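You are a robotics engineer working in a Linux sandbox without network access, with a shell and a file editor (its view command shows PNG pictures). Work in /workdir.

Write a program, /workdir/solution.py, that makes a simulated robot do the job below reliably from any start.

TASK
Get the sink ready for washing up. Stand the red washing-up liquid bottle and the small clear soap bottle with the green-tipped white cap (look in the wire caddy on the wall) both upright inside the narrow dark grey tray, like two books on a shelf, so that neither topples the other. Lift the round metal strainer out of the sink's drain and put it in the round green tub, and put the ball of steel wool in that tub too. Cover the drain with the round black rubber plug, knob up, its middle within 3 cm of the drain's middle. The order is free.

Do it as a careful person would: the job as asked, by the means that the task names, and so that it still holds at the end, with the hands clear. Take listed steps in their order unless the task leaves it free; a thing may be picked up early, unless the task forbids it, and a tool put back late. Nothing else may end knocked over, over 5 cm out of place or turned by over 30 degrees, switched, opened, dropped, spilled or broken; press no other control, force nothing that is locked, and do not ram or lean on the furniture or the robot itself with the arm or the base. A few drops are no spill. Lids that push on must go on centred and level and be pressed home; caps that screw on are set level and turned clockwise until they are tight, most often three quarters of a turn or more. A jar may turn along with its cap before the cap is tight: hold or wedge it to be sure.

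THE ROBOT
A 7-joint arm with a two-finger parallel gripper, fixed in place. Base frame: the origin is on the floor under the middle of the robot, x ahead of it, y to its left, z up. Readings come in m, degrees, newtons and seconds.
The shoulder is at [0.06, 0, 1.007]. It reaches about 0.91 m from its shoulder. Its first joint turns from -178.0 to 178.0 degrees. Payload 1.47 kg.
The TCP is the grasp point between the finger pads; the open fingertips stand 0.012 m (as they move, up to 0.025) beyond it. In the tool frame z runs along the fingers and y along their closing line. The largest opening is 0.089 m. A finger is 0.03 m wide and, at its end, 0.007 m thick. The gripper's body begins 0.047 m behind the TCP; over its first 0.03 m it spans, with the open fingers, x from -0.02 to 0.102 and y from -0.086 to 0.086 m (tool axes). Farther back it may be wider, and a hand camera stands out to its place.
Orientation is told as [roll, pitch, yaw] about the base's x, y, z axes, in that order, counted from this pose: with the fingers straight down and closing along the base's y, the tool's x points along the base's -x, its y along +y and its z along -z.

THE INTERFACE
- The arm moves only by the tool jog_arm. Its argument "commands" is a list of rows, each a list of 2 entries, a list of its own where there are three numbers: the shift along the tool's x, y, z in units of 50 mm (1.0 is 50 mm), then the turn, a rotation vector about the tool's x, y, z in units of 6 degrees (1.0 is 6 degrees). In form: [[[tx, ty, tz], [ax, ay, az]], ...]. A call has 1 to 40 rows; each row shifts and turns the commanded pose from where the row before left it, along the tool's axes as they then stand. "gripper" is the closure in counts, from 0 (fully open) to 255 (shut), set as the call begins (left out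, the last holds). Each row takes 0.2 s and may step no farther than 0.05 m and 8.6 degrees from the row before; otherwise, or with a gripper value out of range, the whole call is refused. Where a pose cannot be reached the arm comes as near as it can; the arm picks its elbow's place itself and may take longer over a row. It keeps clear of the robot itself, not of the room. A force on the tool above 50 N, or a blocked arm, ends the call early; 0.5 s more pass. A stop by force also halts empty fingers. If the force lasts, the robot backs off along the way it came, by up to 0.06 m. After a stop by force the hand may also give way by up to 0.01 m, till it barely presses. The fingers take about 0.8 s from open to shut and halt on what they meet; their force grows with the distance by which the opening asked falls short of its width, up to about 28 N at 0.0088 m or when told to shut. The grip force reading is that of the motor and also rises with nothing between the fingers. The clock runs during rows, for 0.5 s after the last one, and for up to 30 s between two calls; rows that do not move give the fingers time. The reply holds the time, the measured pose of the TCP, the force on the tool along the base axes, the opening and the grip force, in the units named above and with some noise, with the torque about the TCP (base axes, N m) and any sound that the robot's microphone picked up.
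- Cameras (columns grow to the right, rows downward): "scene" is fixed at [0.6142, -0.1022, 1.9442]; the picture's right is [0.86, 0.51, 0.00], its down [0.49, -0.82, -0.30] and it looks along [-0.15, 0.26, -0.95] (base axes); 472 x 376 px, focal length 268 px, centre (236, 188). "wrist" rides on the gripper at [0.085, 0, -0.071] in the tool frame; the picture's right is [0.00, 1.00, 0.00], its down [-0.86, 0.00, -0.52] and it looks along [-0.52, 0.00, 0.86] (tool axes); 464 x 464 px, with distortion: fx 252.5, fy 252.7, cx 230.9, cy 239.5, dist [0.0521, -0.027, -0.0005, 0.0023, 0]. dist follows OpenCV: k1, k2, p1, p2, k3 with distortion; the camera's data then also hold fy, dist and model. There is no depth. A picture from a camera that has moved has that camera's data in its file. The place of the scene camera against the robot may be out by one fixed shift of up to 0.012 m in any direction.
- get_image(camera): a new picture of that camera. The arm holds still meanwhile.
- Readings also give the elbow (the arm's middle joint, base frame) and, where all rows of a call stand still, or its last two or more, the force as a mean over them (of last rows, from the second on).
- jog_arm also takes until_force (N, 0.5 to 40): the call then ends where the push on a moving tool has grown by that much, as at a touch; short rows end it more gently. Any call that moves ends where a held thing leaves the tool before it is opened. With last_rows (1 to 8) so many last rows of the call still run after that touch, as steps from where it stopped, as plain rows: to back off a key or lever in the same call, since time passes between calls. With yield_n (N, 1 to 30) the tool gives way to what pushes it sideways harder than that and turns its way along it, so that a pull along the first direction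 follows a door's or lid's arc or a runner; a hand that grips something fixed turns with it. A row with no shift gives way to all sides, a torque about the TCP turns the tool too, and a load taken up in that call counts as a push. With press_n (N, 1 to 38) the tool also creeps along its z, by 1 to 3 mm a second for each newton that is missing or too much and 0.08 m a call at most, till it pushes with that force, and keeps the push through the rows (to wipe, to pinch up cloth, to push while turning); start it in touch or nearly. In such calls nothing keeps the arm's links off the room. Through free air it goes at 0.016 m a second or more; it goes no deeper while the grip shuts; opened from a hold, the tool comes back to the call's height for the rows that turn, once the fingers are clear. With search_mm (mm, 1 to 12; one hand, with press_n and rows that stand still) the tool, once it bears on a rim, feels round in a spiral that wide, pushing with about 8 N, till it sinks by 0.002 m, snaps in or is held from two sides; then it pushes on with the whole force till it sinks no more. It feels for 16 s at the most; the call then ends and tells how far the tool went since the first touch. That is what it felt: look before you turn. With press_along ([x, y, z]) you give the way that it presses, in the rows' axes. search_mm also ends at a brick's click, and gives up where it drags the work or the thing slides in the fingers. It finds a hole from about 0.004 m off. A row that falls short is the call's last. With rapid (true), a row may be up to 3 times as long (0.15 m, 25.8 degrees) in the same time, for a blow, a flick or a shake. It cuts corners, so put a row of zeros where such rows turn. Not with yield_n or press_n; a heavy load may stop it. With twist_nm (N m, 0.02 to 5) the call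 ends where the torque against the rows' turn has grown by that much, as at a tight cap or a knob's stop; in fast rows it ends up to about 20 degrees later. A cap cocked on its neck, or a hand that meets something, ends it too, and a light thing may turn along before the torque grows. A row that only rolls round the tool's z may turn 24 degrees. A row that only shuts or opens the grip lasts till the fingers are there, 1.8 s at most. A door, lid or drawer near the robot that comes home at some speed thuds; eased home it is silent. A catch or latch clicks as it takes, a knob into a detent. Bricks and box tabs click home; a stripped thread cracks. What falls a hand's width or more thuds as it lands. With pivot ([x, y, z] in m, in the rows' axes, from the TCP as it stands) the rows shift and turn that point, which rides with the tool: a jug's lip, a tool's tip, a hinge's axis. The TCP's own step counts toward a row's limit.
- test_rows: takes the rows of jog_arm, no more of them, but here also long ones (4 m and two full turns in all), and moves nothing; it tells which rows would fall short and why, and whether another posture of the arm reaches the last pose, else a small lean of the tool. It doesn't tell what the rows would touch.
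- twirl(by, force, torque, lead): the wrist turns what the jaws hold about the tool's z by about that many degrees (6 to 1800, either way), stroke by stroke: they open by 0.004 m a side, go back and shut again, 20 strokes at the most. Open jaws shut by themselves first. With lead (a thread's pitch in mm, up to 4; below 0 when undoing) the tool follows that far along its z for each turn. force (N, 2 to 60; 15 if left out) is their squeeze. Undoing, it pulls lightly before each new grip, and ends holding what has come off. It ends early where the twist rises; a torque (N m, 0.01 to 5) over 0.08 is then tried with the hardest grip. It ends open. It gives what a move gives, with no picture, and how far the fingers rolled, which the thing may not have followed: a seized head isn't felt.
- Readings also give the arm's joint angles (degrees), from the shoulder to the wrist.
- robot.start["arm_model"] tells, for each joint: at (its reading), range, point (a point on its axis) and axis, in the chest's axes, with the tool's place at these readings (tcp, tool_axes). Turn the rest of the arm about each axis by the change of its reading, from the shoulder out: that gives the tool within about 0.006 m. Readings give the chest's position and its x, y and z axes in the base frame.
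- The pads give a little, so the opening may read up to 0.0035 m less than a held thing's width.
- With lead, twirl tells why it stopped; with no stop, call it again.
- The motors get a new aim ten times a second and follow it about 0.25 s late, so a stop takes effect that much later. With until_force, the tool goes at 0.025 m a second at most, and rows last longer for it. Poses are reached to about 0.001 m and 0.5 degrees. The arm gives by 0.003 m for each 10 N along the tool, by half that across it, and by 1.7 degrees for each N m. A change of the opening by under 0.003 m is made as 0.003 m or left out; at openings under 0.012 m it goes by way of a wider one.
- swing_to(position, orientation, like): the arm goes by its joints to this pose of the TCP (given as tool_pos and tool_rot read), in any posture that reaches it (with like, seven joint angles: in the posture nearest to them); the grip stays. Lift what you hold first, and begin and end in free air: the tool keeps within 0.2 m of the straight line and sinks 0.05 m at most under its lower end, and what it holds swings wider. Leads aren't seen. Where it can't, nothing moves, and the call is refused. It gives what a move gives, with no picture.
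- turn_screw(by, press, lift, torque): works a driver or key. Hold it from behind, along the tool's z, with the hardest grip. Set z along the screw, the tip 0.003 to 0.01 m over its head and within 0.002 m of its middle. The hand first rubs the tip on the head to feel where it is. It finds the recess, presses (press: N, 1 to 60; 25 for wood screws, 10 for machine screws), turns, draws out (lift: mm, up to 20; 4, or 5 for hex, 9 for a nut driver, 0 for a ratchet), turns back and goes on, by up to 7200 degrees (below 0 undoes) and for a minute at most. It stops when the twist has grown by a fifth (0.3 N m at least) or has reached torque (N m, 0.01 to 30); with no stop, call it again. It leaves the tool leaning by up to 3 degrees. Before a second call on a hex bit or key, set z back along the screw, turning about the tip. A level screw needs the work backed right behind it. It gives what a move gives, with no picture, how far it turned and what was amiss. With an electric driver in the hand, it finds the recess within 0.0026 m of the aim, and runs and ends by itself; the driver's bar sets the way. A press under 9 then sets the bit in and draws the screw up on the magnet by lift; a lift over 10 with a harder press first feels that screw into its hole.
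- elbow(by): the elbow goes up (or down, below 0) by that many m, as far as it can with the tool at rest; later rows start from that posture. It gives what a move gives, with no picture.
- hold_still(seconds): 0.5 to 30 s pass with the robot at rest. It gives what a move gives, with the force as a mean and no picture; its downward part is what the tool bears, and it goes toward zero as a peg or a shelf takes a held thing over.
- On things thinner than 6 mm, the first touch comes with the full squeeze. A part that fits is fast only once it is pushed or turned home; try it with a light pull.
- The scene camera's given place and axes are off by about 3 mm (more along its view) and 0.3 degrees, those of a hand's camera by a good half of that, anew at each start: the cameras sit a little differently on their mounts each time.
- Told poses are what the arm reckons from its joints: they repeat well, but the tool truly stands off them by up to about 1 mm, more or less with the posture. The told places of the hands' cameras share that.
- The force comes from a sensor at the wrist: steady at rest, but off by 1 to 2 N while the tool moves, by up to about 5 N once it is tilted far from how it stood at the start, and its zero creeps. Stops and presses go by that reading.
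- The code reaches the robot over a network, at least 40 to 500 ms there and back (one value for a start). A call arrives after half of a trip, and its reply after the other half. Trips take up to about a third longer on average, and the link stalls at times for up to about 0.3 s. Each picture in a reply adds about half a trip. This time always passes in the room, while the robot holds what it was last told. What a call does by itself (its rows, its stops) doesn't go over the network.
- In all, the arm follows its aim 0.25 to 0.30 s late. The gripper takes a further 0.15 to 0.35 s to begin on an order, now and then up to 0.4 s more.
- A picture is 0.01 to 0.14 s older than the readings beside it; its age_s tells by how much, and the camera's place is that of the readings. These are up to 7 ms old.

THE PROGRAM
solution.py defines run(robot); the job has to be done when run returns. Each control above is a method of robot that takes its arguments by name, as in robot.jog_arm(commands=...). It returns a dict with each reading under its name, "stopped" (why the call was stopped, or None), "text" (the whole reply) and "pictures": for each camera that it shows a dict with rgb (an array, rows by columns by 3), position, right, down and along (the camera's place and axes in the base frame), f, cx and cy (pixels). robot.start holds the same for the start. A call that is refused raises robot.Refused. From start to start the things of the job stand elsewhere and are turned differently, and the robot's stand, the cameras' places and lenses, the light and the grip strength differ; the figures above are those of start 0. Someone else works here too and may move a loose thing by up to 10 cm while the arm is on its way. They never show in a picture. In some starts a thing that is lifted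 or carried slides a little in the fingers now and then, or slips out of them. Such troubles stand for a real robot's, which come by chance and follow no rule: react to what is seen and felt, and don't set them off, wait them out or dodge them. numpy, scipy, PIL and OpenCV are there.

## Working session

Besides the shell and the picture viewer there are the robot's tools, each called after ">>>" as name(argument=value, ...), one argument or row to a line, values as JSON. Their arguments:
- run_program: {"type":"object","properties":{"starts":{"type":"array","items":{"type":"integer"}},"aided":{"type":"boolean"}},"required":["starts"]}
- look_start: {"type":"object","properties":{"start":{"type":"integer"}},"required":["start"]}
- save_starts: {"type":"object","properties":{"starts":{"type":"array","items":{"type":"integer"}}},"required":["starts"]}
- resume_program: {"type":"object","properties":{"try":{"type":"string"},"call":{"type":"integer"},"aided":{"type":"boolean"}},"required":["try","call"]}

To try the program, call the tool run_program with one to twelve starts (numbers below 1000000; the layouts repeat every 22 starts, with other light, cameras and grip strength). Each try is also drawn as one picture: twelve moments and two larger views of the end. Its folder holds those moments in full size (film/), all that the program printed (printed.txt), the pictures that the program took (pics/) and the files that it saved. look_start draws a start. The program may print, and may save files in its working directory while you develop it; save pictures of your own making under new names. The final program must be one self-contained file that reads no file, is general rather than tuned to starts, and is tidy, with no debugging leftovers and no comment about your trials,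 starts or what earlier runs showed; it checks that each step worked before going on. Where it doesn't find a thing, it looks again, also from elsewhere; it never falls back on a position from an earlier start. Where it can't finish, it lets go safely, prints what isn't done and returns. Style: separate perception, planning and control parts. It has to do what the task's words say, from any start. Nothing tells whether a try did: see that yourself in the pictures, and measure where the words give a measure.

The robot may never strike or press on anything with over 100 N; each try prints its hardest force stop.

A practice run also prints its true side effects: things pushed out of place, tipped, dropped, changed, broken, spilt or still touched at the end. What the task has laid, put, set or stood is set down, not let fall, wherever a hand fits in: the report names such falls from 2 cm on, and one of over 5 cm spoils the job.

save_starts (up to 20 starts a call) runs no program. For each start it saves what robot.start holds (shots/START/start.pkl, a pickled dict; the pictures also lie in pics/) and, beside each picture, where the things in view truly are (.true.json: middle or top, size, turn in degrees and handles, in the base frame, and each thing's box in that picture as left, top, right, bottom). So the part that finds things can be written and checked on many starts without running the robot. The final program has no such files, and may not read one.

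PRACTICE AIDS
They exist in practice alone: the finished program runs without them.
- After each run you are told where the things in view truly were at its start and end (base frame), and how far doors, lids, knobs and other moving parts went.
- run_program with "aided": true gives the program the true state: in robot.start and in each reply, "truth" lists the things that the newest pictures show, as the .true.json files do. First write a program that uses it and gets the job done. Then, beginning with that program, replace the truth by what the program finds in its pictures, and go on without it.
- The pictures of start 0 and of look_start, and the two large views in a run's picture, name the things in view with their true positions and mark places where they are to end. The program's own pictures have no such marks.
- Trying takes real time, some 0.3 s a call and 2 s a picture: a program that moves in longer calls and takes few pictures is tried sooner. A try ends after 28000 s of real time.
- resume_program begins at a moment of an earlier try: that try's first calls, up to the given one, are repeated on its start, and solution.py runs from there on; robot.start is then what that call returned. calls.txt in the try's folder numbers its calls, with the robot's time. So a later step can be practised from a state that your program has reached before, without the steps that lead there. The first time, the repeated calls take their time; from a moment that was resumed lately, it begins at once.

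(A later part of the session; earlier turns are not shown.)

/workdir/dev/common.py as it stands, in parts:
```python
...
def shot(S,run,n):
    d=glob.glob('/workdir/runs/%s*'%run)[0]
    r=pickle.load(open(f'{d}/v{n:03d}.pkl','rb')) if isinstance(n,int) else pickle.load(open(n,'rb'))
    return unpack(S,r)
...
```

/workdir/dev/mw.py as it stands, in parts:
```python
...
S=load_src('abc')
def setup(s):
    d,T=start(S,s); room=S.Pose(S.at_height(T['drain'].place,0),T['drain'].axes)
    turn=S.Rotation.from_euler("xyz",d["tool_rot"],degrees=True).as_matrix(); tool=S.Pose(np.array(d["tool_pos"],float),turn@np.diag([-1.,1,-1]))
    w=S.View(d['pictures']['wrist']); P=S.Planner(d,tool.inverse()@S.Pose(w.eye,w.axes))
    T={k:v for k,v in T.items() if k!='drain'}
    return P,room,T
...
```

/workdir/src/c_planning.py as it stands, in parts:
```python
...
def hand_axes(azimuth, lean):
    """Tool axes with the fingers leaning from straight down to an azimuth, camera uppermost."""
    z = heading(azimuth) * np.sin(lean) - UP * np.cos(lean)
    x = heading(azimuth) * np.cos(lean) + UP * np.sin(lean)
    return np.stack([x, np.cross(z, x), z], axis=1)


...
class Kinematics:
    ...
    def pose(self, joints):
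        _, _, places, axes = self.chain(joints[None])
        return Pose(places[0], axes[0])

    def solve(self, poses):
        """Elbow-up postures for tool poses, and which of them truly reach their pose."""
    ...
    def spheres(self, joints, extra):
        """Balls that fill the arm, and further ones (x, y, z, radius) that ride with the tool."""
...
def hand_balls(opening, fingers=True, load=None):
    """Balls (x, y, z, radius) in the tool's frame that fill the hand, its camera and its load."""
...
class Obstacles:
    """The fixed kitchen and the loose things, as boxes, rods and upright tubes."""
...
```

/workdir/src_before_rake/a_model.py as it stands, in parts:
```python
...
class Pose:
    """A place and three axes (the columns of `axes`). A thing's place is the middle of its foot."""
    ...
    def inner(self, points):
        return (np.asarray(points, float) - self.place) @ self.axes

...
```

>>> run_program(
  starts=[7,0,17,9,13,16],
  aided=true,
)

```text
start 7: the program ran to its end; ended at 132 s after 61 calls; force stops 0; side effects: none; picture: runs/028_start7/film.png
truly, at the start (base frame, m): washing-up liquid bottle middle [0.281, -0.521, 0.921], turned 85.0 degrees; door tray top [0.509, -0.439, 0.824], turned 119.0 degrees; dish soap bottle middle [0.76, 0.102, 0.995], turned -85.0 degrees; drain strainer middle [0.547, 0.047, 0.629], turned -90.0 degrees; small plastic tub middle [0.308, -0.699, 0.852], turned 26.0 degrees; steel scourer middle [0.483, -0.615, 0.835], turned 163.0 degrees; sink plug middle [0.338, -0.39, 0.835], turned 102.0 degrees; plug hole top [0.547, 0.047, 0.654], turned -90.0 degrees; rubber band end middle [0.629, -0.184, 0.985]; rubber band middle [0.666, -0.12, 1.026]; rubber band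 middle [0.669, -0.117, 1.025]; swivel spout middle [0.626, -0.157, 0.958], turned to 41.0 degrees (shut 41.0, open 0.0); rubber band middle [0.674, -0.113, 1.025]; microfibre towel middle [0.73, -0.227, 1.189], its own corners [[0.743, -0.171, 1.033], [0.744, -0.28, 1.072], [0.718, -0.268, 1.079], [0.717, -0.197, 1.063]], 6% lying open; rubber band middle [0.677, -0.11, 1.025]; rubber band middle [0.68, -0.107, 1.025]
truly, at the end (base frame, m): washing-up liquid bottle middle [0.281, -0.521, 0.921], turned 85.0 degrees; door tray top [0.509, -0.439, 0.824], turned 119.0 degrees; dish soap bottle middle [0.76, 0.102, 0.995], turned -85.0 degrees; drain strainer middle [0.547, 0.047, 0.629], turned -90.0 degrees; small plastic tub middle [0.308, -0.699, 0.852], turned 26.0 degrees; steel scourer middle [0.329, -0.725, 0.839], turned -167.0 degrees; sink plug middle [0.338, -0.39, 0.835], turned 102.0 degrees; plug hole top [0.547, 0.047, 0.654], turned -90.0 degrees; bottle brush middle [0.38, -0.85, 0.852], turned 0.0 degrees; cap of the red washing-up liquid bottle middle [0.281, -0.521, 1.018], turned 85.0 degrees; colander middle [0.65, -0.76, 0.882], turned -90.0 degrees; storage tray middle [0.509, -0.439, 0.861], turned 119.0 degrees
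truly, parts that move: swivel spout turns from 41 (shut) to 0 (open) degrees: 41 at the start, 41 to 41 on the way, 41 at the end; mixer lever turns from 0 (shut) to 24 (open) degrees: -0 at the start, -0 to -0 on the way, -0 at the end

start 0: the program ran to its end; ended at 154 s after 73 calls; force stops 0; side effects: none; picture: runs/028_start0/film.png
truly, at the start (base frame, m): washing-up liquid bottle middle [0.597, -0.158, 0.921], turned 51.0 degrees; door tray top [0.648, 0.053, 0.824], turned -58.0 degrees; dish soap bottle middle [0.497, 0.647, 0.995], turned -84.0 degrees; drain strainer middle [0.389, 0.456, 0.629], turned -45.0 degrees; small plastic tub middle [0.772, -0.182, 0.852], turned -46.0 degrees; steel scourer middle [0.82, -0.042, 0.835], turned -45.0 degrees; sink plug middle [0.514, -0.056, 0.835], turned -74.0 degrees; plug hole top [0.389, 0.456, 0.654], turned -45.0 degrees; cap of the red washing-up liquid bottle middle [0.597, -0.158, 1.018], turned 51.0 degrees; storage tray middle [0.648, 0.053, 0.861], turned -58.0 degrees
truly, at the end (base frame, m): washing-up liquid bottle middle [0.597, -0.158, 0.921], turned 51.0 degrees; door tray top [0.66, 0.026, 0.824], turned -63.0 degrees; dish soap bottle middle [0.497, 0.647, 0.995], turned -84.0 degrees; drain strainer middle [0.389, 0.456, 0.629], turned -45.0 degrees; small plastic tub middle [0.777, -0.182, 0.852], turned -46.0 degrees; steel scourer middle [0.812, -0.182, 0.839], turned -19.0 degrees; sink plug middle [0.514, -0.056, 0.835], turned -74.0 degrees; plug hole top [0.389, 0.456, 0.654], turned -45.0 degrees; bottle brush middle [0.905, -0.297, 0.852], turned 45.0 degrees; cap of the red washing-up liquid bottle middle [0.597, -0.158, 1.018],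 turned 51.0 degrees; top drawer of the right unit middle [0.84, -0.15, 0.702], slid to 0.0 (shut 0.0, open 0.455); storage tray middle [0.66, 0.026, 0.861], turned -63.0 degrees; colander middle [1.034, -0.04, 0.882], turned -47.0 degrees; wire utensil holder middle [0.809, 0.212, 0.935], turned -45.0 degrees
truly, parts that move: swivel spout turns from 41 (shut) to 0 (open) degrees: 41 at the start, 41 to 41 on the way, 41 at the end; mixer lever turns from 0 (shut) to 24 (open) degrees: -0 at the start, -0 to -0 on the way, -0 at the end; top drawer of the right unit slides from 0 (shut) to 455 (open) mm: 0 at the start, 0 to 0 on the way, 0 at the end

start 17: the program ran to its end; ended at 53 s after 30 calls; force stops 0; side effects: none; picture: runs/028_start17/film.png
truly, at the start (base frame, m): washing-up liquid bottle middle [0.383, -0.544, 0.921], turned 5.0 degrees; door tray top [0.52, -0.43, 0.824], turned -90.0 degrees; dish soap bottle middle [0.795, 0.1, 0.995], turned -90.0 degrees; drain strainer middle [0.597, 0.047, 0.629], turned -90.0 degrees; small plastic tub middle [0.337, -0.704, 0.852], turned -99.0 degrees; steel scourer middle [0.55, -0.61, 0.835], turned -90.0 degrees; sink plug middle [0.392, -0.391, 0.835], turned 172.0 degrees; plug hole top [0.597, 0.047, 0.654], turned -90.0 degrees
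truly, at the end (base frame, m): washing-up liquid bottle middle [0.383, -0.544, 0.921], turned 5.0 degrees; door tray top [0.52, -0.43, 0.824], turned -90.0 degrees; dish soap bottle middle [0.795, 0.1, 0.995], turned -90.0 degrees; drain strainer middle [0.597, 0.047, 0.629], turned -90.0 degrees; small plastic tub middle [0.337, -0.704, 0.852], turned -99.0 degrees; steel scourer middle [0.345, -0.731, 0.839], turned -75.0 degrees; sink plug middle [0.392, -0.391, 0.835], turned 172.0 degrees; plug hole top [0.597, 0.047, 0.654], turned -90.0 degrees; bottle brush middle [0.43, -0.85, 0.852], turned 0.0 degrees; cap of the red washing-up liquid bottle middle [0.383, -0.544, 1.018], turned 5.0 degrees; storage tray middle [0.52, -0.43, 0.861], turned -90.0 degrees; colander middle [0.7, -0.76, 0.882], turned -90.0 degrees
truly, parts that move: swivel spout turns from 41 (shut) to 0 (open) degrees: 41 at the start, 41 to 41 on the way, 41 at the end; mixer lever turns from 0 (shut) to 24 (open) degrees: -0 at the start, -0 to -0 on the way, -0 at the end; top drawer of the right unit slides from 0 (shut) to 455 (open) mm: 0 at the start, 0 to 0 on the way, 0 at the end

start 9: the program ran to its end; ended at 56 s after 27 calls; force stops 0; side effects: none; picture: runs/028_start9/film.png
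truly, at the start (base frame, m): washing-up liquid bottle middle [0.261, -0.403, 0.921], turned -37.0 degrees; door tray top [0.522, -0.324, 0.824], turned 105.0 degrees; dish soap bottle middle [0.745, 0.2, 0.995], turned -90.0 degrees; drain strainer middle [0.547, 0.147, 0.629], turned -90.0 degrees; small plastic tub middle [0.329, -0.623, 0.852], turned -96.0 degrees; steel scourer middle [0.5, -0.51, 0.835], turned -90.0 degrees; sink plug middle [0.318, -0.225, 0.836], turned -5.0 degrees; plug hole top [0.547, 0.147, 0.654], turned -90.0 degrees; rubber band middle [0.666, -0.02, 1.026]; rubber band middle [0.669, -0.017, 1.025]; rubber band middle [0.674, -0.013, 1.025]; rubber band middle [0.677, -0.01, 1.025]; mixer lever middle [0.7, 0.01, 1.071], turned to -0.0 degrees (shut 0.0, open 24.0); rubber band middle [0.68, -0.007, 1.025]; rubber band middle [0.683, -0.005, 1.024]; swivel spout middle [0.626, -0.057, 0.958], turned to 41.0 degrees (shut 41.0, open 0.0)
truly, at the end (base frame, m): washing-up liquid bottle middle [0.261, -0.403, 0.921], turned -37.0 degrees; door tray top [0.522, -0.324, 0.824], turned 105.0 degrees; dish soap bottle middle [0.745, 0.2, 0.995], turned -90.0 degrees; drain strainer middle [0.547, 0.147, 0.629], turned -90.0 degrees; small plastic tub middle [0.329, -0.623, 0.852], turned -96.0 degrees; steel scourer middle [0.581, -0.553, 0.835], turned -89.0 degrees; sink plug middle [0.318, -0.225, 0.836], turned -5.0 degrees; plug hole top [0.547, 0.147, 0.654], turned -90.0 degrees; cap of the red washing-up liquid bottle middle [0.261, -0.403, 1.018], turned -37.0 degrees; storage tray middle [0.522, -0.324, 0.861], turned 105.0 degrees; wire utensil holder middle [0.672, -0.322, 0.935], turned -90.0 degrees; swivel spout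 middle [0.626, -0.057, 0.958], turned to 41.0 degrees (shut 41.0, open 0.0)
truly, parts that move: mixer lever turns from 0 (shut) to 24 (open) degrees: -0 at the start, -0 to -0 on the way, -0 at the end; swivel spout turns from 41 (shut) to 0 (open) degrees: 41 at the start, 41 to 41 on the way, 41 at the end; filter tap knob turns from 0 (shut) to 90 (open) degrees: -0 at the start, -0 to -0 on the way, -0 at the end; top drawer of the right unit slides from 0 (shut) to 455 (open) mm: 0 at the start, 0 to 0 on the way, 0 at the end
Not done: wool (the wool can't be reached).

start 13: the program ran to its end; ended at 108 s after 52 calls; force stops 0; side effects: none; picture: runs/028_start13/film.png
truly, at the start (base frame, m): washing-up liquid bottle middle [0.273, -0.489, 0.921], turned -132.0 degrees; door tray top [0.471, -0.367, 0.824], turned 107.0 degrees; dish soap bottle middle [0.745, 0.15, 0.995], turned -90.0 degrees; drain strainer middle [0.547, 0.097, 0.629], turned -90.0 degrees; small plastic tub middle [0.317, -0.654, 0.852], turned -71.0 degrees; steel scourer middle [0.458, -0.629, 0.835], turned 170.0 degrees; sink plug middle [0.273, -0.34, 0.835], turned 116.0 degrees; plug hole top [0.547, 0.097, 0.654], turned -90.0 degrees; rubber band end middle [0.629, -0.133, 0.985]; rubber band middle [0.666, -0.07, 1.026]; rubber band middle [0.669, -0.067, 1.025]; rubber band middle [0.674, -0.062, 1.025]; swivel spout middle [0.626, -0.107, 0.958], turned to 41.0 degrees (shut 41.0, open 0.0); rubber band middle [0.677, -0.06, 1.025]; rubber band middle [0.68, -0.057, 1.025]; rubber band middle [0.683, -0.055, 1.024]
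truly, at the end (base frame, m): washing-up liquid bottle middle [0.273, -0.489, 0.921], turned -132.0 degrees; door tray top [0.471, -0.367, 0.824], turned 107.0 degrees; dish soap bottle middle [0.745, 0.15, 0.995], turned -90.0 degrees; drain strainer middle [0.547, 0.097, 0.629], turned -90.0 degrees; small plastic tub middle [0.317, -0.655, 0.852], turned -71.0 degrees; steel scourer middle [0.328, -0.67, 0.839], turned -151.0 degrees; sink plug middle [0.273, -0.34, 0.835], turned 116.0 degrees; plug hole top [0.547, 0.097, 0.654], turned -90.0 degrees; bottle brush middle [0.38, -0.8, 0.852], turned 0.0 degrees; cap of the red washing-up liquid bottle middle [0.273, -0.489, 1.018], turned -132.0 degrees; colander middle [0.652, -0.71, 0.882], turned -92.0 degrees; storage tray middle [0.471, -0.367, 0.861], turned 107.0 degrees
truly, parts that move: swivel spout turns from 41 (shut) to 0 (open) degrees: 41 at the start, 41 to 41 on the way, 41 at the end; mixer lever turns from 0 (shut) to 24 (open) degrees: -0 at the start, -0 to -0 on the way, -0 at the end

start 16: the program ran to its end; ended at 75 s after 41 calls; force stops 0; side effects: none; picture: runs/028_start16/film.png
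truly, at the start (base frame, m): washing-up liquid bottle middle [0.283, -0.534, 0.921], turned -11.0 degrees; door tray top [0.456, -0.461, 0.824], turned -94.0 degrees; dish soap bottle middle [0.767, 0.049, 0.995], turned 109.0 degrees; drain strainer middle [0.547, -0.003, 0.629], turned -90.0 degrees; small plastic tub middle [0.294, -0.684, 0.852], turned 77.0 degrees; steel scourer middle [0.482, -0.671, 0.835], turned 84.0 degrees; sink plug middle [0.332, -0.384, 0.835], turned -9.0 degrees; plug hole top [0.547, -0.003, 0.654], turned -90.0 degrees; rubber band end middle [0.629, -0.233, 0.985]; rubber band middle [0.666, -0.17, 1.026]; rubber band middle [0.669, -0.167, 1.025]; swivel spout middle [0.626, -0.207, 0.958], turned to 41.0 degrees (shut 41.0, open 0.0); rubber band middle [0.674, -0.162, 1.025]; rubber band middle [0.677, -0.16, 1.025]; rubber band middle [0.68, -0.157, 1.025]; mixer lever middle [0.7, -0.139, 1.071], turned to -0.0 degrees (shut 0.0, open 24.0)
truly, at the end (base frame, m): washing-up liquid bottle middle [0.283, -0.534, 0.921], turned -11.0 degrees; door tray top [0.456, -0.461, 0.824], turned -94.0 degrees; dish soap bottle middle [0.767, 0.049, 0.995], turned 109.0 degrees; drain strainer middle [0.547, -0.003, 0.629], turned -90.0 degrees; small plastic tub middle [0.294, -0.684, 0.852], turned 77.0 degrees; steel scourer middle [0.319, -0.698, 0.839], turned 131.0 degrees; sink plug middle [0.332, -0.384, 0.835], turned -9.0 degrees; plug hole top [0.547, -0.003, 0.654], turned -90.0 degrees; cap of the red washing-up liquid bottle middle [0.283, -0.534, 1.018], turned -11.0 degrees; bottle brush middle [0.38, -0.9, 0.852], turned 0.0 degrees; top drawer of the right unit middle [0.437, -0.75, 0.702], slid to 0.0 (shut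 0.0, open 0.455); storage tray middle [0.456, -0.461, 0.861], turned -94.0 degrees; colander middle [0.65, -0.81, 0.882], turned -90.0 degrees; second drawer of the right unit middle [0.437, -0.75, 0.561], slid to 0.0 (shut 0.0, open 0.455); wire utensil holder middle [0.672, -0.472, 0.935], turned -90.0 degrees
truly, parts that move: swivel spout turns from 41 (shut) to 0 (open) degrees: 41 at the start, 41 to 41 on the way, 41 at the end; mixer lever turns from 0 (shut) to 24 (open) degrees: -0 at the start, -0 to -0 on the way, -0 at the end; top drawer of the right unit slides from 0 (shut) to 455 (open) mm: 0 at the start, 0 to 0 on the way, 0 at the end; second drawer of the right unit slides from 0 (shut) to 455 (open) mm: 0 at the start, 0 to 0 on the way, 0 at the end
```

```bash
cd /workdir; for d in runs/028_start*; do echo == $d; grep -h "SETUP\|DRAWN\|SETBACK\|grasp\|END\|EXC\|placed\|TRUTH\|SLIDE" $d/log.txt | cut -c1-130; done
```

```text
== runs/028_start0
  24.8   SLIDE True [ 0.8047 -0.035   0.8784] [ 0.3 -0.7  4.2]
  27.9    TRUTH wool [0.82, -0.042, 0.835] -> [0.845, -0.056, 0.835] yaw -45.0 -45.0 tilt 0
  27.9    TRUTH tray [0.648, 0.053, 0.861] -> [0.676, 0.033, 0.866] yaw -58.0 -61.0 tilt 11
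  27.9   SLIDE False [ 0.8411 -0.0564  0.8776] [ 0.  -0.2  3. ]
  29.3    TRUTH tray [0.676, 0.033, 0.866] -> [0.671, 0.03, 0.861] yaw -61.0 -58.0 tilt 0
  33.9 DRAWN az -71 lean 43 shift [ 0.023 -0.089  0.   ] now [-0.04  -0.687  0.82 ]
  45.6   SLIDE True [ 0.8319 -0.0463  0.877 ] [-1.  -0.3  4.1]
  49.4    TRUTH wool [0.845, -0.055, 0.835] -> [0.894, -0.084, 0.835] yaw -45.0 -44.0 tilt 0
  49.4   SLIDE True [ 0.8826 -0.0768  0.8769] [-1.5  0.9  4.6]
  56.0 DRAWN az -81 lean 50 shift [ 0.014 -0.058  0.   ] now [-0.027 -0.741  0.82 ]
  56.0 SETUP done [-0.027 -0.741  0.82 ] (-0.026, -0.745)
  79.5   SLIDE True [ 0.8814 -0.0789  0.8777] [-0.9  0.1  3.3]
  83.9    TRUTH wool [0.894, -0.084, 0.835] -> [0.901, -0.082, 0.835] yaw -44.0 -37.0 tilt 0
  83.9    TRUTH tray [0.671, 0.03, 0.861] -> [0.665, 0.028, 0.861] yaw -58.0 -61.0 tilt 0
  83.9   SLIDE True [ 0.8206 -0.0354  0.8745] [ 0.   0.1 -0.1]
  89.9 DRAWN az -71 lean 43 shift [-0.012  0.074  0.   ] now [-0.02  -0.741  0.82 ]
 108.2   SLIDE True [ 0.8833 -0.0733  0.8767] [-1.   0.1  3.5]
 112.5    TRUTH wool [0.901, -0.082, 0.835] -> [0.881, -0.075, 0.841] yaw -37.0 -60.0 tilt 60
 112.5    TRUTH tray [0.665, 0.028, 0.861] -> [0.66, 0.026, 0.861] yaw -61.0 -63.0 tilt 0
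 112.5   SLIDE True [ 0.8212 -0.0291  0.874 ] [ 0.2 -0.2  0.2]
 118.5 DRAWN az -71 lean 50 shift [-0.012  0.074  0.   ] now [-0.028 -0.73   0.82 ]
 127.0 grasp wool az -91 lean 55 err 5.0 -3.6 -6.0 truetilt 60
 154.1    TRUTH wool [0.808, -0.186, 0.844] -> [0.812, -0.182, 0.839] yaw -20.0 -19.0 tilt 0
 154.1 placed wool cpu 0.5
 154.1 END cpu 20 undone [] {'wool': 1}
== runs/028_start13
  24.5   SLIDE True [ 0.4593 -0.6197  0.878 ] [-1.1  1.8  4.2]
  28.5    TRUTH wool [0.458, -0.63, 0.835] -> [0.487, -0.685, 0.835] yaw 170.0 170.0 tilt 0
  28.5   SLIDE True [ 0.4872 -0.678   0.8779] [-1.2  3.   6.5]
  34.6 DRAWN az -78 lean 36 shift [ 0.028 -0.06   0.   ] now [-0.067 -0.782  0.82 ]
  34.6 SETUP done [-0.067 -0.782  0.82 ] (-0.064, -0.785)
  57.2   SLIDE True [ 0.4849 -0.675   0.8775] [-1.1  1.9  3.8]
  63.5    TRUTH wool [0.487, -0.685, 0.835] -> [0.483, -0.65, 0.835] yaw 170.0 171.0 tilt 0
  63.5   SLIDE True [ 0.4733 -0.5661  0.8762] [-0.5  1.   0.3]
  69.9 DRAWN az -78 lean 43 shift [-0.011  0.109  0.   ] now [-0.068 -0.745  0.82 ]
  79.5 grasp wool az -87 lean 41 err -0.1 0.2 0.0
 107.5 placed wool cpu 0.5
 107.5 END cpu 11 undone [] {'wool': 1}
== runs/028_start16
  12.5 SETUP impossible
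  12.5 SETUP done [-0.067 -0.667  0.82 ] (-0.008, -0.742)
  27.4    TRUTH wool [0.482, -0.671, 0.835] -> [0.541, -0.664, 0.835] yaw 84.0 80.0 tilt 0
  43.1 grasp wool az -74 lean 35 err -0.1 0.9 -0.0
  74.0 placed wool cpu 0.5
  74.0 END cpu 5 undone [] {'wool': 1}
== runs/028_start17
  11.4 SETUP impossible
  11.4 SETUP done [-0.054 -0.653  0.82 ] (-0.122, -0.634)
  25.6 grasp wool az -82 lean 20 err -0.5 2.2 -0.0
  52.7 placed wool cpu 0.4
  52.7 END cpu 4 undone [] {'wool': 1}
== runs/028_start7
  24.2   SLIDE True [ 0.4839 -0.611   0.8784] [-0.4  1.5  3.8]
  27.0    TRUTH wool [0.483, -0.616, 0.835] -> [0.509, -0.609, 0.835] yaw 163.0 162.0 tilt 0
  27.0   SLIDE False [ 0.5122 -0.6017  0.8784] [1.  0.8 2.5]
  33.2 DRAWN az -68 lean 29 shift [0.093 0.029 0.   ] now [-0.038 -0.655  0.82 ]
  45.4   SLIDE True [ 0.5088 -0.6073  0.8784] [-0.2  1.   3.9]
  50.0    TRUTH wool [0.509, -0.609, 0.835] -> [0.571, -0.589, 0.835] yaw 162.0 162.0 tilt 0
  50.0   SLIDE True [ 0.5752 -0.5827  0.8785] [-0.4 -0.4  4.4]
  56.6 DRAWN az -68 lean 29 shift [0.068 0.026 0.   ] now [ 0.024 -0.633  0.82 ]
  56.6 SETUP done [ 0.024 -0.633  0.82 ] (0.03, -0.629)
  80.3   SLIDE True [ 0.5717 -0.5839  0.8782] [-0.6  1.3  3.5]
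  86.7    TRUTH wool [0.572, -0.588, 0.835] -> [0.507, -0.604, 0.835] yaw 162.0 161.0 tilt 0
  86.7   SLIDE True [ 0.4645 -0.6062  0.8767] [0.6 0.  0.1]
  93.1 DRAWN az -79 lean 29 shift [-0.108 -0.023  0.   ] now [-0.039 -0.649  0.82 ]
 102.6 grasp wool az -93 lean 15 err 0.9 3.7 -0.0
 131.0 placed wool cpu 0.4
 131.0 END cpu 10 undone [] {'wool': 1}
== runs/028_start9
  27.1   SLIDE True [ 0.4957 -0.5091  0.8782] [-0.7  1.3  4.1]
  32.6    TRUTH wool [0.5, -0.511, 0.835] -> [0.581, -0.553, 0.835] yaw -90.0 -89.0 tilt 0
  32.6   SLIDE True [ 0.5799 -0.5498  0.878 ] [-1.9  1.2  5.9]
  40.1 DRAWN az -47 lean 29 shift [ 0.084 -0.04   0.   ] now [ 0.025 -0.704  0.82 ]
  40.1 SETUP done [ 0.025 -0.704  0.82 ] (0.027, -0.701)
  44.6 SETBACK in close_in the wool can't be reached
  44.6 SETBACK in pick the wool can't be reached
  50.1 SETBACK in close_in the wool can't be reached
  50.1 SETBACK in pick the wool can't be reached
  55.7 SETBACK in close_in the wool can't be reached
  55.7 SETBACK in pick the wool can't be reached
  55.7 END cpu 10 undone ['wool'] {'wool': 3}
```

```bash
cd /workdir; ls runs/028_start0/film; grep -n "pic " runs/028_start0/log.txt | head; cat > dev/t1.py <<'E'
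import sys; sys.path.insert(0,'/workdir/dev')
from mw import *
P,room,T=setup(0)
r=shot(S,'028_start0',3); print(r['tag'],{k:(v.place,np.degrees(v.yaw)) for k,v in r['things'].items()}); print(r['T']['tray'].place,np.degrees(r['T']['tray'].yaw))
for p in ([0.8047,-0.035,0.8784],[0.8411,-0.0564,0.8776]):
    tool=S.Pose(np.array(p),S.hand_axes(np.radians(-26),np.radians(43)))
    j,ok=P.arm.solve([tool]); print(np.degrees(j),ok)
    c,rad=P.arm.spheres(j,S.hand_balls(0.0))
    O=S.Obstacles(room,{'tray':T['tray']}); pose,half=O.boxes[-1]
    e=np.abs(pose.inner(room.inner(c[0])))-half; d=np.linalg.norm(np.maximum(e,0),axis=-1)-rad
    for k in np.argsort(d)[:4]: print(k,d[k].round(3),c[0,k],rad[k])
E
python3 dev/t1.py
```

```text
00_0s.png
01_6s.png
02_19s.png
03_32s.png
04_44s.png
05_56s.png
06_75s.png
07_90s.png
08_107s.png
09_122s.png
10_137s.png
11_154s.png
1:   0.0   pic 1 find_kitchen/look_round
6:   6.9   pic 2 find_kitchen
9:  12.7   pic 3 survey
23:  33.9   pic 4 draw_out/search
32:  56.0   pic 5 draw_out/search
37:  59.9   pic 6 survey
49:  89.9   pic 7 pick/close_in/draw_out/search
59: 118.5   pic 8 pick/close_in/draw_out/search
63: 123.9   pic 9 pick/close_in/is_at
65: 127.0   pic 10 pick/close_in/is_at
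survey {'red': (array([ 0.5894, -0.1518,  0.82  ]), np.float64(52.95399451808782)), 'tray': (array([0.6401, 0.0592, 0.82  ]), np.float64(122.43235394444244)), 'tub': (array([ 0.7656, -0.174 ,  0.82  ]), np.float64(42.44310134078158)), 'plug': (array([ 0.5055, -0.0482,  0.82  ]), np.float64(45.55804594499836)), 'strainer': (array([0.3863, 0.4578, 0.616 ]), np.float64(0.0))}
[0.648 0.053 0.82 ] -58.00000000000001
[[ 16.7407  42.4973 -23.301   91.3206 -25.2101  11.376   53.6866]] [ True]
23 0.008 [ 0.7539 -0.0303  0.9296] 0.026
15 0.013 [ 0.7374 -0.0023  0.9587] 0.045
24 0.022 [ 0.749  -0.059   0.9208] 0.019
18 0.025 [0.7697 0.0021 0.9296] 0.026
[[  9.9439  48.8002 -17.9829  79.4191 -21.7996  15.4676  47.7495]] [ True]
15 0.023 [ 0.7738 -0.0237  0.9579] 0.045
14 0.039 [ 0.7523 -0.0132  0.9835] 0.045
23 0.041 [ 0.7903 -0.0517  0.9288] 0.026
18 0.049 [ 0.8061 -0.0193  0.9288] 0.026
```

View /workdir/runs/028_start0/film.png

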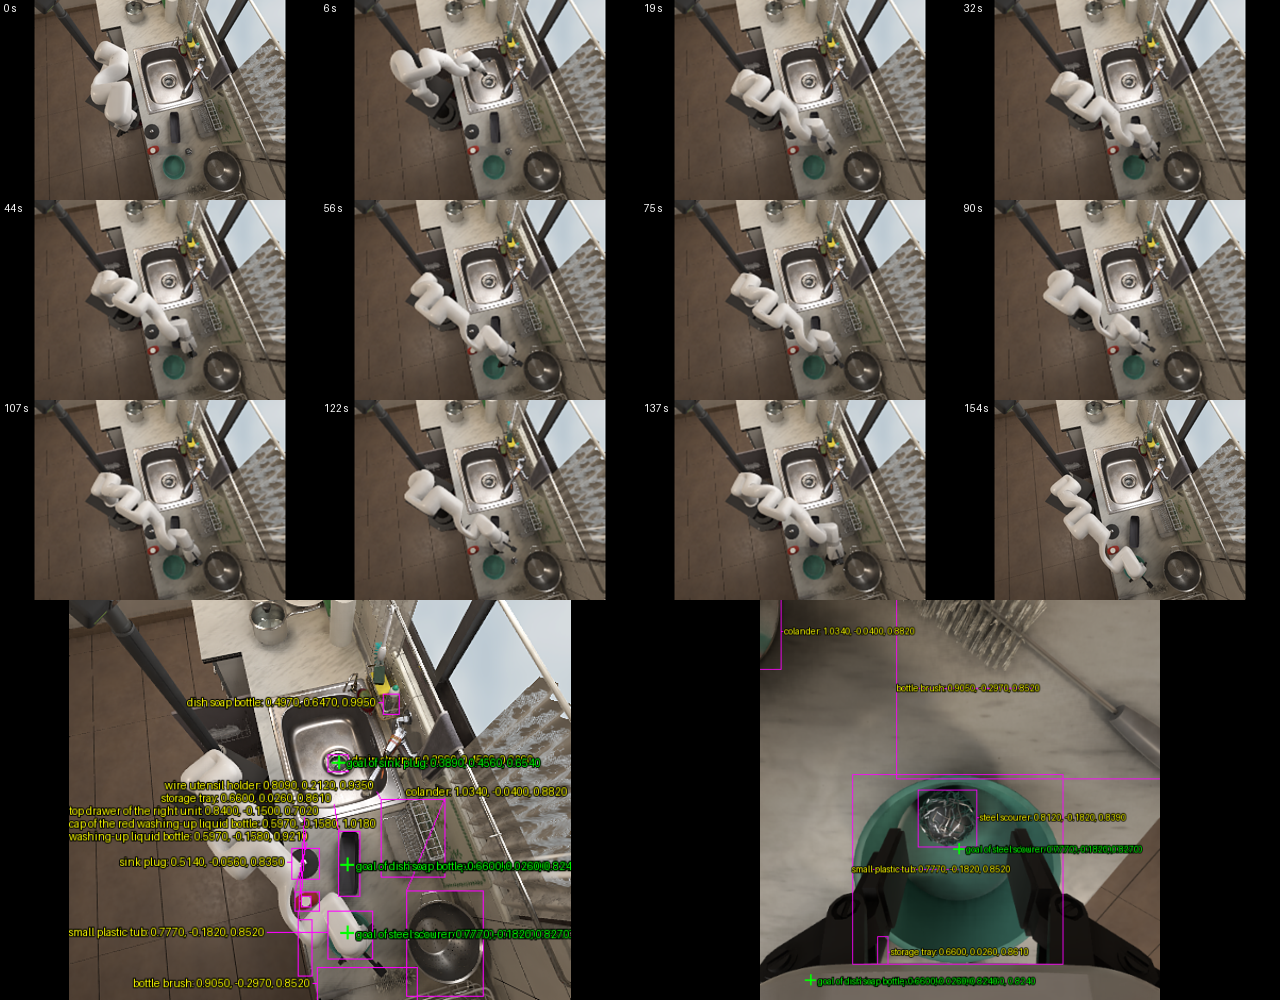

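```bash
cd /workdir; python3 - <<'E'
import cv2,numpy as np
ims=[]
for f in ('02_19s','03_32s','04_44s','06_75s','08_107s','09_122s'):
    im=cv2.imread(f'runs/028_start0/film/{f}.png'); h,w=im.shape[:2]
    c=im[int(h*.42):int(h*.92),int(w*.25):int(w*.75)]; ims.append(cv2.resize(c,(430,344),interpolation=cv2.INTER_CUBIC))
print(h,w)
cv2.imwrite('view/a.png',np.vstack([np.hstack(ims[:3]),np.hstack(ims[3:])]))
E
sed -n 1,32p runs/028_start0/log.txt | cut -c1-160 | grep -v find
```

```text
400 640
   6.9 room err -2.9 1.6 0.0 yaw 0.1
  12.7   pic 3 survey
  16.8    jog_arm [0.5762, -0.0426, 1.1281] w 0.0 F [-0.2, -0.4, 0.2]  
  23.6    jog_arm [0.8048, -0.0352, 0.8791] w 0.0 F [-0.3, -0.3, 1.2]  stopped in row 13: TOUCH's l
  24.8   SLIDE True [ 0.8047 -0.035   0.8784] [ 0.3 -0.7  4.2]
  27.9    TRUTH wool [0.82, -0.042, 0.835] -> [0.845, -0.056, 0.835] yaw -45.0 -45.0 tilt 0
  27.9    TRUTH tray [0.648, 0.053, 0.861] -> [0.676, 0.033, 0.866] yaw -58.0 -61.0 tilt 11
  27.9    jog_arm [0.8411, -0.0564, 0.8776] w 0.0 F [0.0, -0.2, 3.0]  stopped in row 13: TOUCH's l
  27.9   SLIDE False [ 0.8411 -0.0564  0.8776] [ 0.  -0.2  3. ]
  29.3    TRUTH tray [0.676, 0.033, 0.866] -> [0.671, 0.03, 0.861] yaw -61.0 -58.0 tilt 0
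  33.9   pic 4 draw_out/search
  33.9 searched wool
  33.9 DRAWN az -71 lean 43 shift [ 0.023 -0.089  0.   ] now [-0.04  -0.687  0.82 ]
  37.0    jog_arm [0.768, -0.0551, 1.0013] w 0.0 F [0.0, 0.2, -0.4]  
  44.5    jog_arm [0.8321, -0.0468, 0.877] w 0.0 F [-0.1, 0.1, 0.7]  stopped in row 14: TOUCH's l
  45.6   SLIDE True [ 0.8319 -0.0463  0.877 ] [-1.  -0.3  4.1]
  49.4    TRUTH wool [0.845, -0.055, 0.835] -> [0.894, -0.084, 0.835] yaw -45.0 -44.0 tilt 0
  49.4   SLIDE True [ 0.8826 -0.0768  0.8769] [-1.5  0.9  4.6]
  56.0   pic 5 draw_out/search
```

View /workdir/view/a.png

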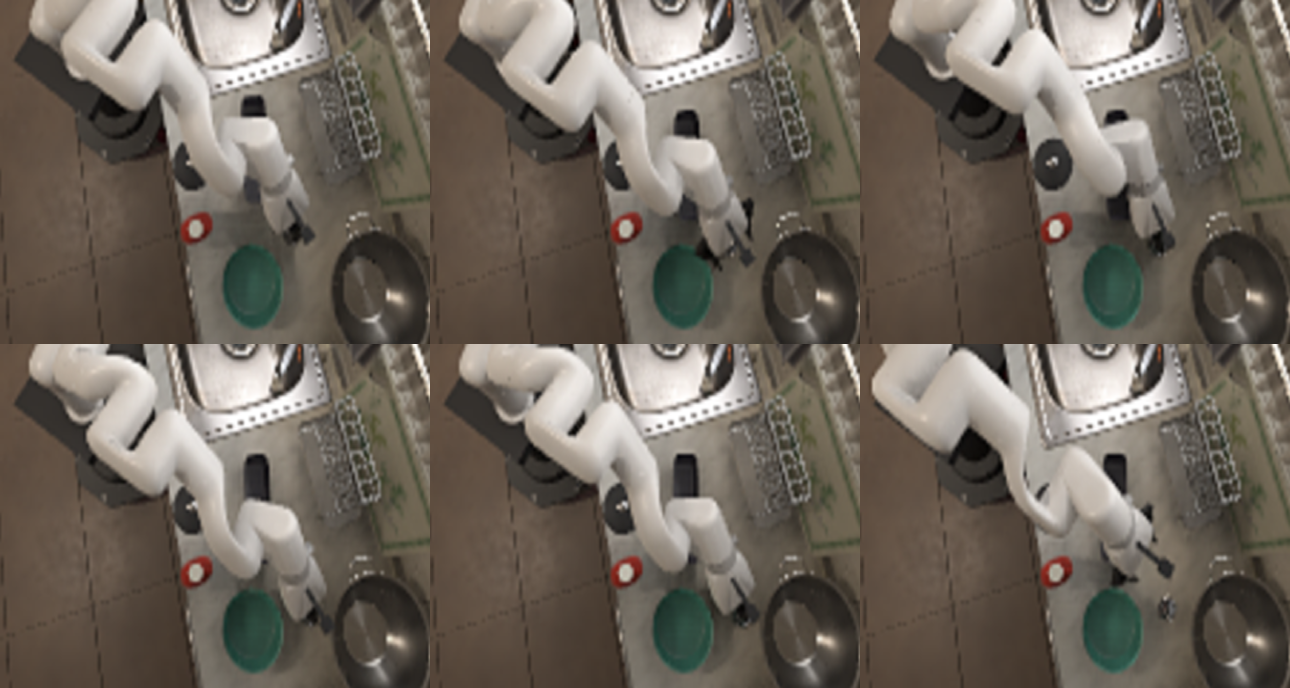

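```bash
cd /workdir; ls; wc -l src/*.py; cat build.sh; ls runs | tail -20
```

```text
build.sh
dev
pics
runs
shots
solution.py
src
src_before_float
src_before_lying
src_before_rake
src_before_sunk
start0
view
  193 src/a_model.py
  668 src/b_perception.py
  563 src/c_planning.py
  126 src/d_control.py
  360 src/e_job.py
 1910 total
#!/bin/bash
cd /workdir
python3 - "$@" <<'P'
import glob,sys
s='\n\n'.join(open(f).read() for f in sorted(glob.glob('src/*.py')))
if 'dev' in sys.argv: s+=open('dev/hook.py').read()
for a in sys.argv[1:]:
    if a.endswith('.py'): s+=open(a).read()
open('solution.py','w').write(s)
compile(s,'solution.py','exec')
P
025_start16
025_start3
026_start10
026_start14
026_start4
026_start9
027_start0
027_start11
027_start15
027_start2
027_start21
027_start5
027_start6
027_start7
028_start0
028_start13
028_start16
028_start17
028_start7
028_start9
```

```bash
cd /workdir; cat src/a_model.py
```

```text
"""Gets the sink ready for washing up.

Both bottles are stood in the tray, the steel wool and the strainer go into the tub, and the plug
covers the drain. The file has five parts: what the things and the kitchen measure, perception,
planning, control, and the job that ties them together. Lengths are in m, angles in radians.
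"""
from collections import Counter
from contextlib import suppress
from copy import copy
from dataclasses import dataclass, field, replace
from itertools import compress, permutations, product

import cv2
import numpy as np
from scipy.sparse.csgraph import dijkstra
from scipy.spatial.transform import Rotation

# ======================================================================================
# Shapes and sizes
# ======================================================================================

UP = np.array([0.0, 0.0, 1.0])
DEG = np.pi / 180

COUNTER_Z = 0.82
BASIN_Z = 0.66
DRAIN_Z = 0.654
STRAINER_SEAT_Z = 0.616
CADDY_Z = 0.943
CADDY_RAIL_Z = 1.003
TRAY_FLOOR_Z = COUNTER_Z + 0.004
TUB_FLOOR_Z = COUNTER_Z + 0.005

# Rectangles (x from, x to, y from, y to) about the drain; x runs to the wall, y along it.
SINK_RIM = (-0.270, 0.198, -0.318, 0.318)
BASIN = (-0.237, 0.160, -0.266, 0.266)
BASIN_FLOOR = (-0.19, 0.11, -0.21, 0.21)
WORKTOP = (-0.333, 0.12, -0.862, -0.28)     # from the sink to the bottle brush
CADDY = (0.165, 0.255, 0.0, 0.25)
COLANDER = (0.107, -0.819)                  # its middle


def about_z(angle):
    cos, sin = np.cos(angle), np.sin(angle)
    return np.array([[cos, -sin, 0.0], [sin, cos, 0.0], [0.0, 0.0, 1.0]])


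def heading(angle):
    return np.array([np.cos(angle), np.sin(angle), 0.0])


def wrap(angle, period=2 * np.pi):
    return (angle + period / 2) % period - period / 2


def unit(vectors):
    return vectors / np.maximum(np.linalg.norm(vectors, axis=-1, keepdims=True), 1e-12)


def at_height(point, z):
    return np.array([point[0], point[1], z])


def apart(a, b):
    """The level distance between two points."""
    return float(np.hypot(a[0] - b[0], a[1] - b[1]))


def within(point, rectangle, margin=0.0):
    x0, x1, y0, y1 = rectangle
    return x0 - margin <= point[0] <= x1 + margin and y0 - margin <= point[1] <= y1 + margin


@dataclass(frozen=True)
class Pose:
    """A place and three axes (the columns of `axes`). A thing's place is the middle of its foot."""
    place: np.ndarray
    axes: np.ndarray = field(default_factory=lambda: np.eye(3))

    @classmethod
    def level(cls, x, y, z, yaw=0.0):
        return cls(np.array([x, y, z], float), about_z(yaw))

    @property
    def yaw(self):
        return float(np.arctan2(self.axes[1, 0], self.axes[0, 0]))

    @property
    def tilt(self):
        return float(np.arccos(np.clip(self.axes[2, 2], -1, 1)))

    @property
    def lies(self):
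        return self.tilt > 30 * DEG

    @property
    def bearing(self):
        """The azimuth to which the top of a lying thing points."""
        return float(np.arctan2(self.axes[1, 2], self.axes[0, 2]))

    def outer(self, points):
        return np.asarray(points, float) @ self.axes.T + self.place

    def inner(self, points):
        return (np.asarray(points, float) - self.place) @ self.axes

    def shifted(self, by):
        return Pose(self.place + by, self.axes)

    def inverse(self):
        return Pose(-self.place @ self.axes, self.axes.T)

    def __matmul__(self, other):
        return Pose(self.outer(other.place), self.axes @ other.axes)


class Shape:
    """A stack of oval sections (height, half length, half width), told apart by a picture cue."""

    def __init__(self, sections, cue, contrast, squareness=2.0):
        self.sections = np.array(sections, float)
        self.cue, self.contrast = cue, contrast
        self.height = self.sections[-1, 0]
        self.half = self.sections[:, 1:].max(axis=0)
        self.is_round = bool(np.allclose(*self.half))
        turn = np.linspace(0, 2 * np.pi, 48, endpoint=False)
        ring = np.stack([np.cos(turn), np.sin(turn)], axis=1)
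        ring /= (np.abs(ring) ** squareness).sum(axis=1, keepdims=True) ** (1 / squareness)
        self.rings = np.array([np.c_[ring * [a, b], np.full(len(ring), z)] for z, a, b in sections])
        tangent = (np.roll(ring, -1, axis=0) - np.roll(ring, 1, axis=0)) * self.half
        self.normals = unit(np.c_[tangent[:, 1], -tangent[:, 0]])
        self.points = self.rings.reshape(-1, 3)


SHAPES = {
    "tray": Shape([(0.0, 0.101, 0.026), (0.082, 0.112, 0.0335)], "slate", 0.35, squareness=9),
    "tub": Shape([(0.0, 0.064, 0.064), (0.064, 0.076, 0.076)], "green", 0.12),
    "plug": Shape([(0.0, 0.058, 0.058), (0.003, 0.058, 0.058)], "dark", 0.35),
    "wool": Shape([(0.003, 0.015, 0.015), (0.015, 0.025, 0.025), (0.027, 0.015, 0.015)],
                  "wiry", 0.25),
    "strainer": Shape([(0.0, 0.033, 0.033), (0.025, 0.0485, 0.0485)], "grey", 0.12),
    "red": Shape([(0.0, 0.036, 0.022), (0.008, 0.039, 0.025), (0.15, 0.039, 0.025),
                  (0.168, 0.034, 0.022), (0.184, 0.016, 0.015)], "red", 0.16, squareness=2.6),
    "soap": Shape([(0.0, 0.033, 0.019), (0.005, 0.035, 0.021), (0.066, 0.035, 0.021),
                   (0.085, 0.019, 0.017)], "grey", 0.05, squareness=2.3),
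}
RED_CAP = Shape([(0.187, 0.0155, 0.0155), (0.206, 0.0155, 0.0155)], "white", 0.3)
SOAP_CAP = Shape([(0.088, 0.019, 0.019), (0.1, 0.017, 0.017), (0.113, 0.0115, 0.0115),
                  (0.122, 0.007, 0.007), (0.125, 0.002, 0.002)], "white", 0.3)
SOAP_TIP = Shape([(0.113, 0.0112, 0.0112), (0.118, 0.0098, 0.0098), (0.122, 0.0068, 0.0068),
                  (0.125, 0.002, 0.002)], "green", 0.15)
CAPS = {"red": RED_CAP, "soap": SOAP_CAP}
MARKS = {"red": 0.092, "soap": 0.12}       # a bottle is looked for by this point of its axis
HOLDERS = {"wool": "tub", "soap": "tray", "red": "tray", "strainer": "tub", "plug": None}

FULL_OPENING = 0.089


def bulk(name):
    """Points all over a thing and its cap, in its own frame."""
    return np.vstack([shape.points for shape in (SHAPES[name], CAPS.get(name)) if shape])


def lying_axes(bearing, pitch=0.0):
    """The axes of a bottle on its flat side, with its top pointing to a bearing and raised by `pitch`."""
    across, way = heading(bearing + np.pi / 2), np.cos(pitch) * heading(bearing) + np.sin(pitch) * UP
    return np.stack([across, np.cross(way, across), way], axis=1)


def laid(name, spot, bearing):
    """The pose of a bottle that lies flat with its mark over a spot."""
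    return Pose(spot + SHAPES[name].half[1] * UP - MARKS[name] * heading(bearing), lying_axes(bearing))


def footing(name, pose):
    """The spot on which a thing stands, or over which a lying bottle has its mark."""
    if name not in CAPS or not pose.lies:
        return pose.place
    mark = pose.outer(MARKS[name] * UP)
    return at_height(mark, COUNTER_Z if mark[2] > COUNTER_Z else BASIN_Z)


def stands_in(holder, pose, point):
    """Whether a point is over the floor of the tray or the tub that has this pose."""
    x, y, _ = pose.inner(point)
    return abs(x) < 0.085 and abs(y) < 0.02 if holder == "tray" else np.hypot(x, y) < 0.06


def fingertip(opening):
    """How far the fingertips stand beyond the TCP; they advance as the grip closes."""
    return 0.025 - 0.012 * (opening / FULL_OPENING) ** 3
```

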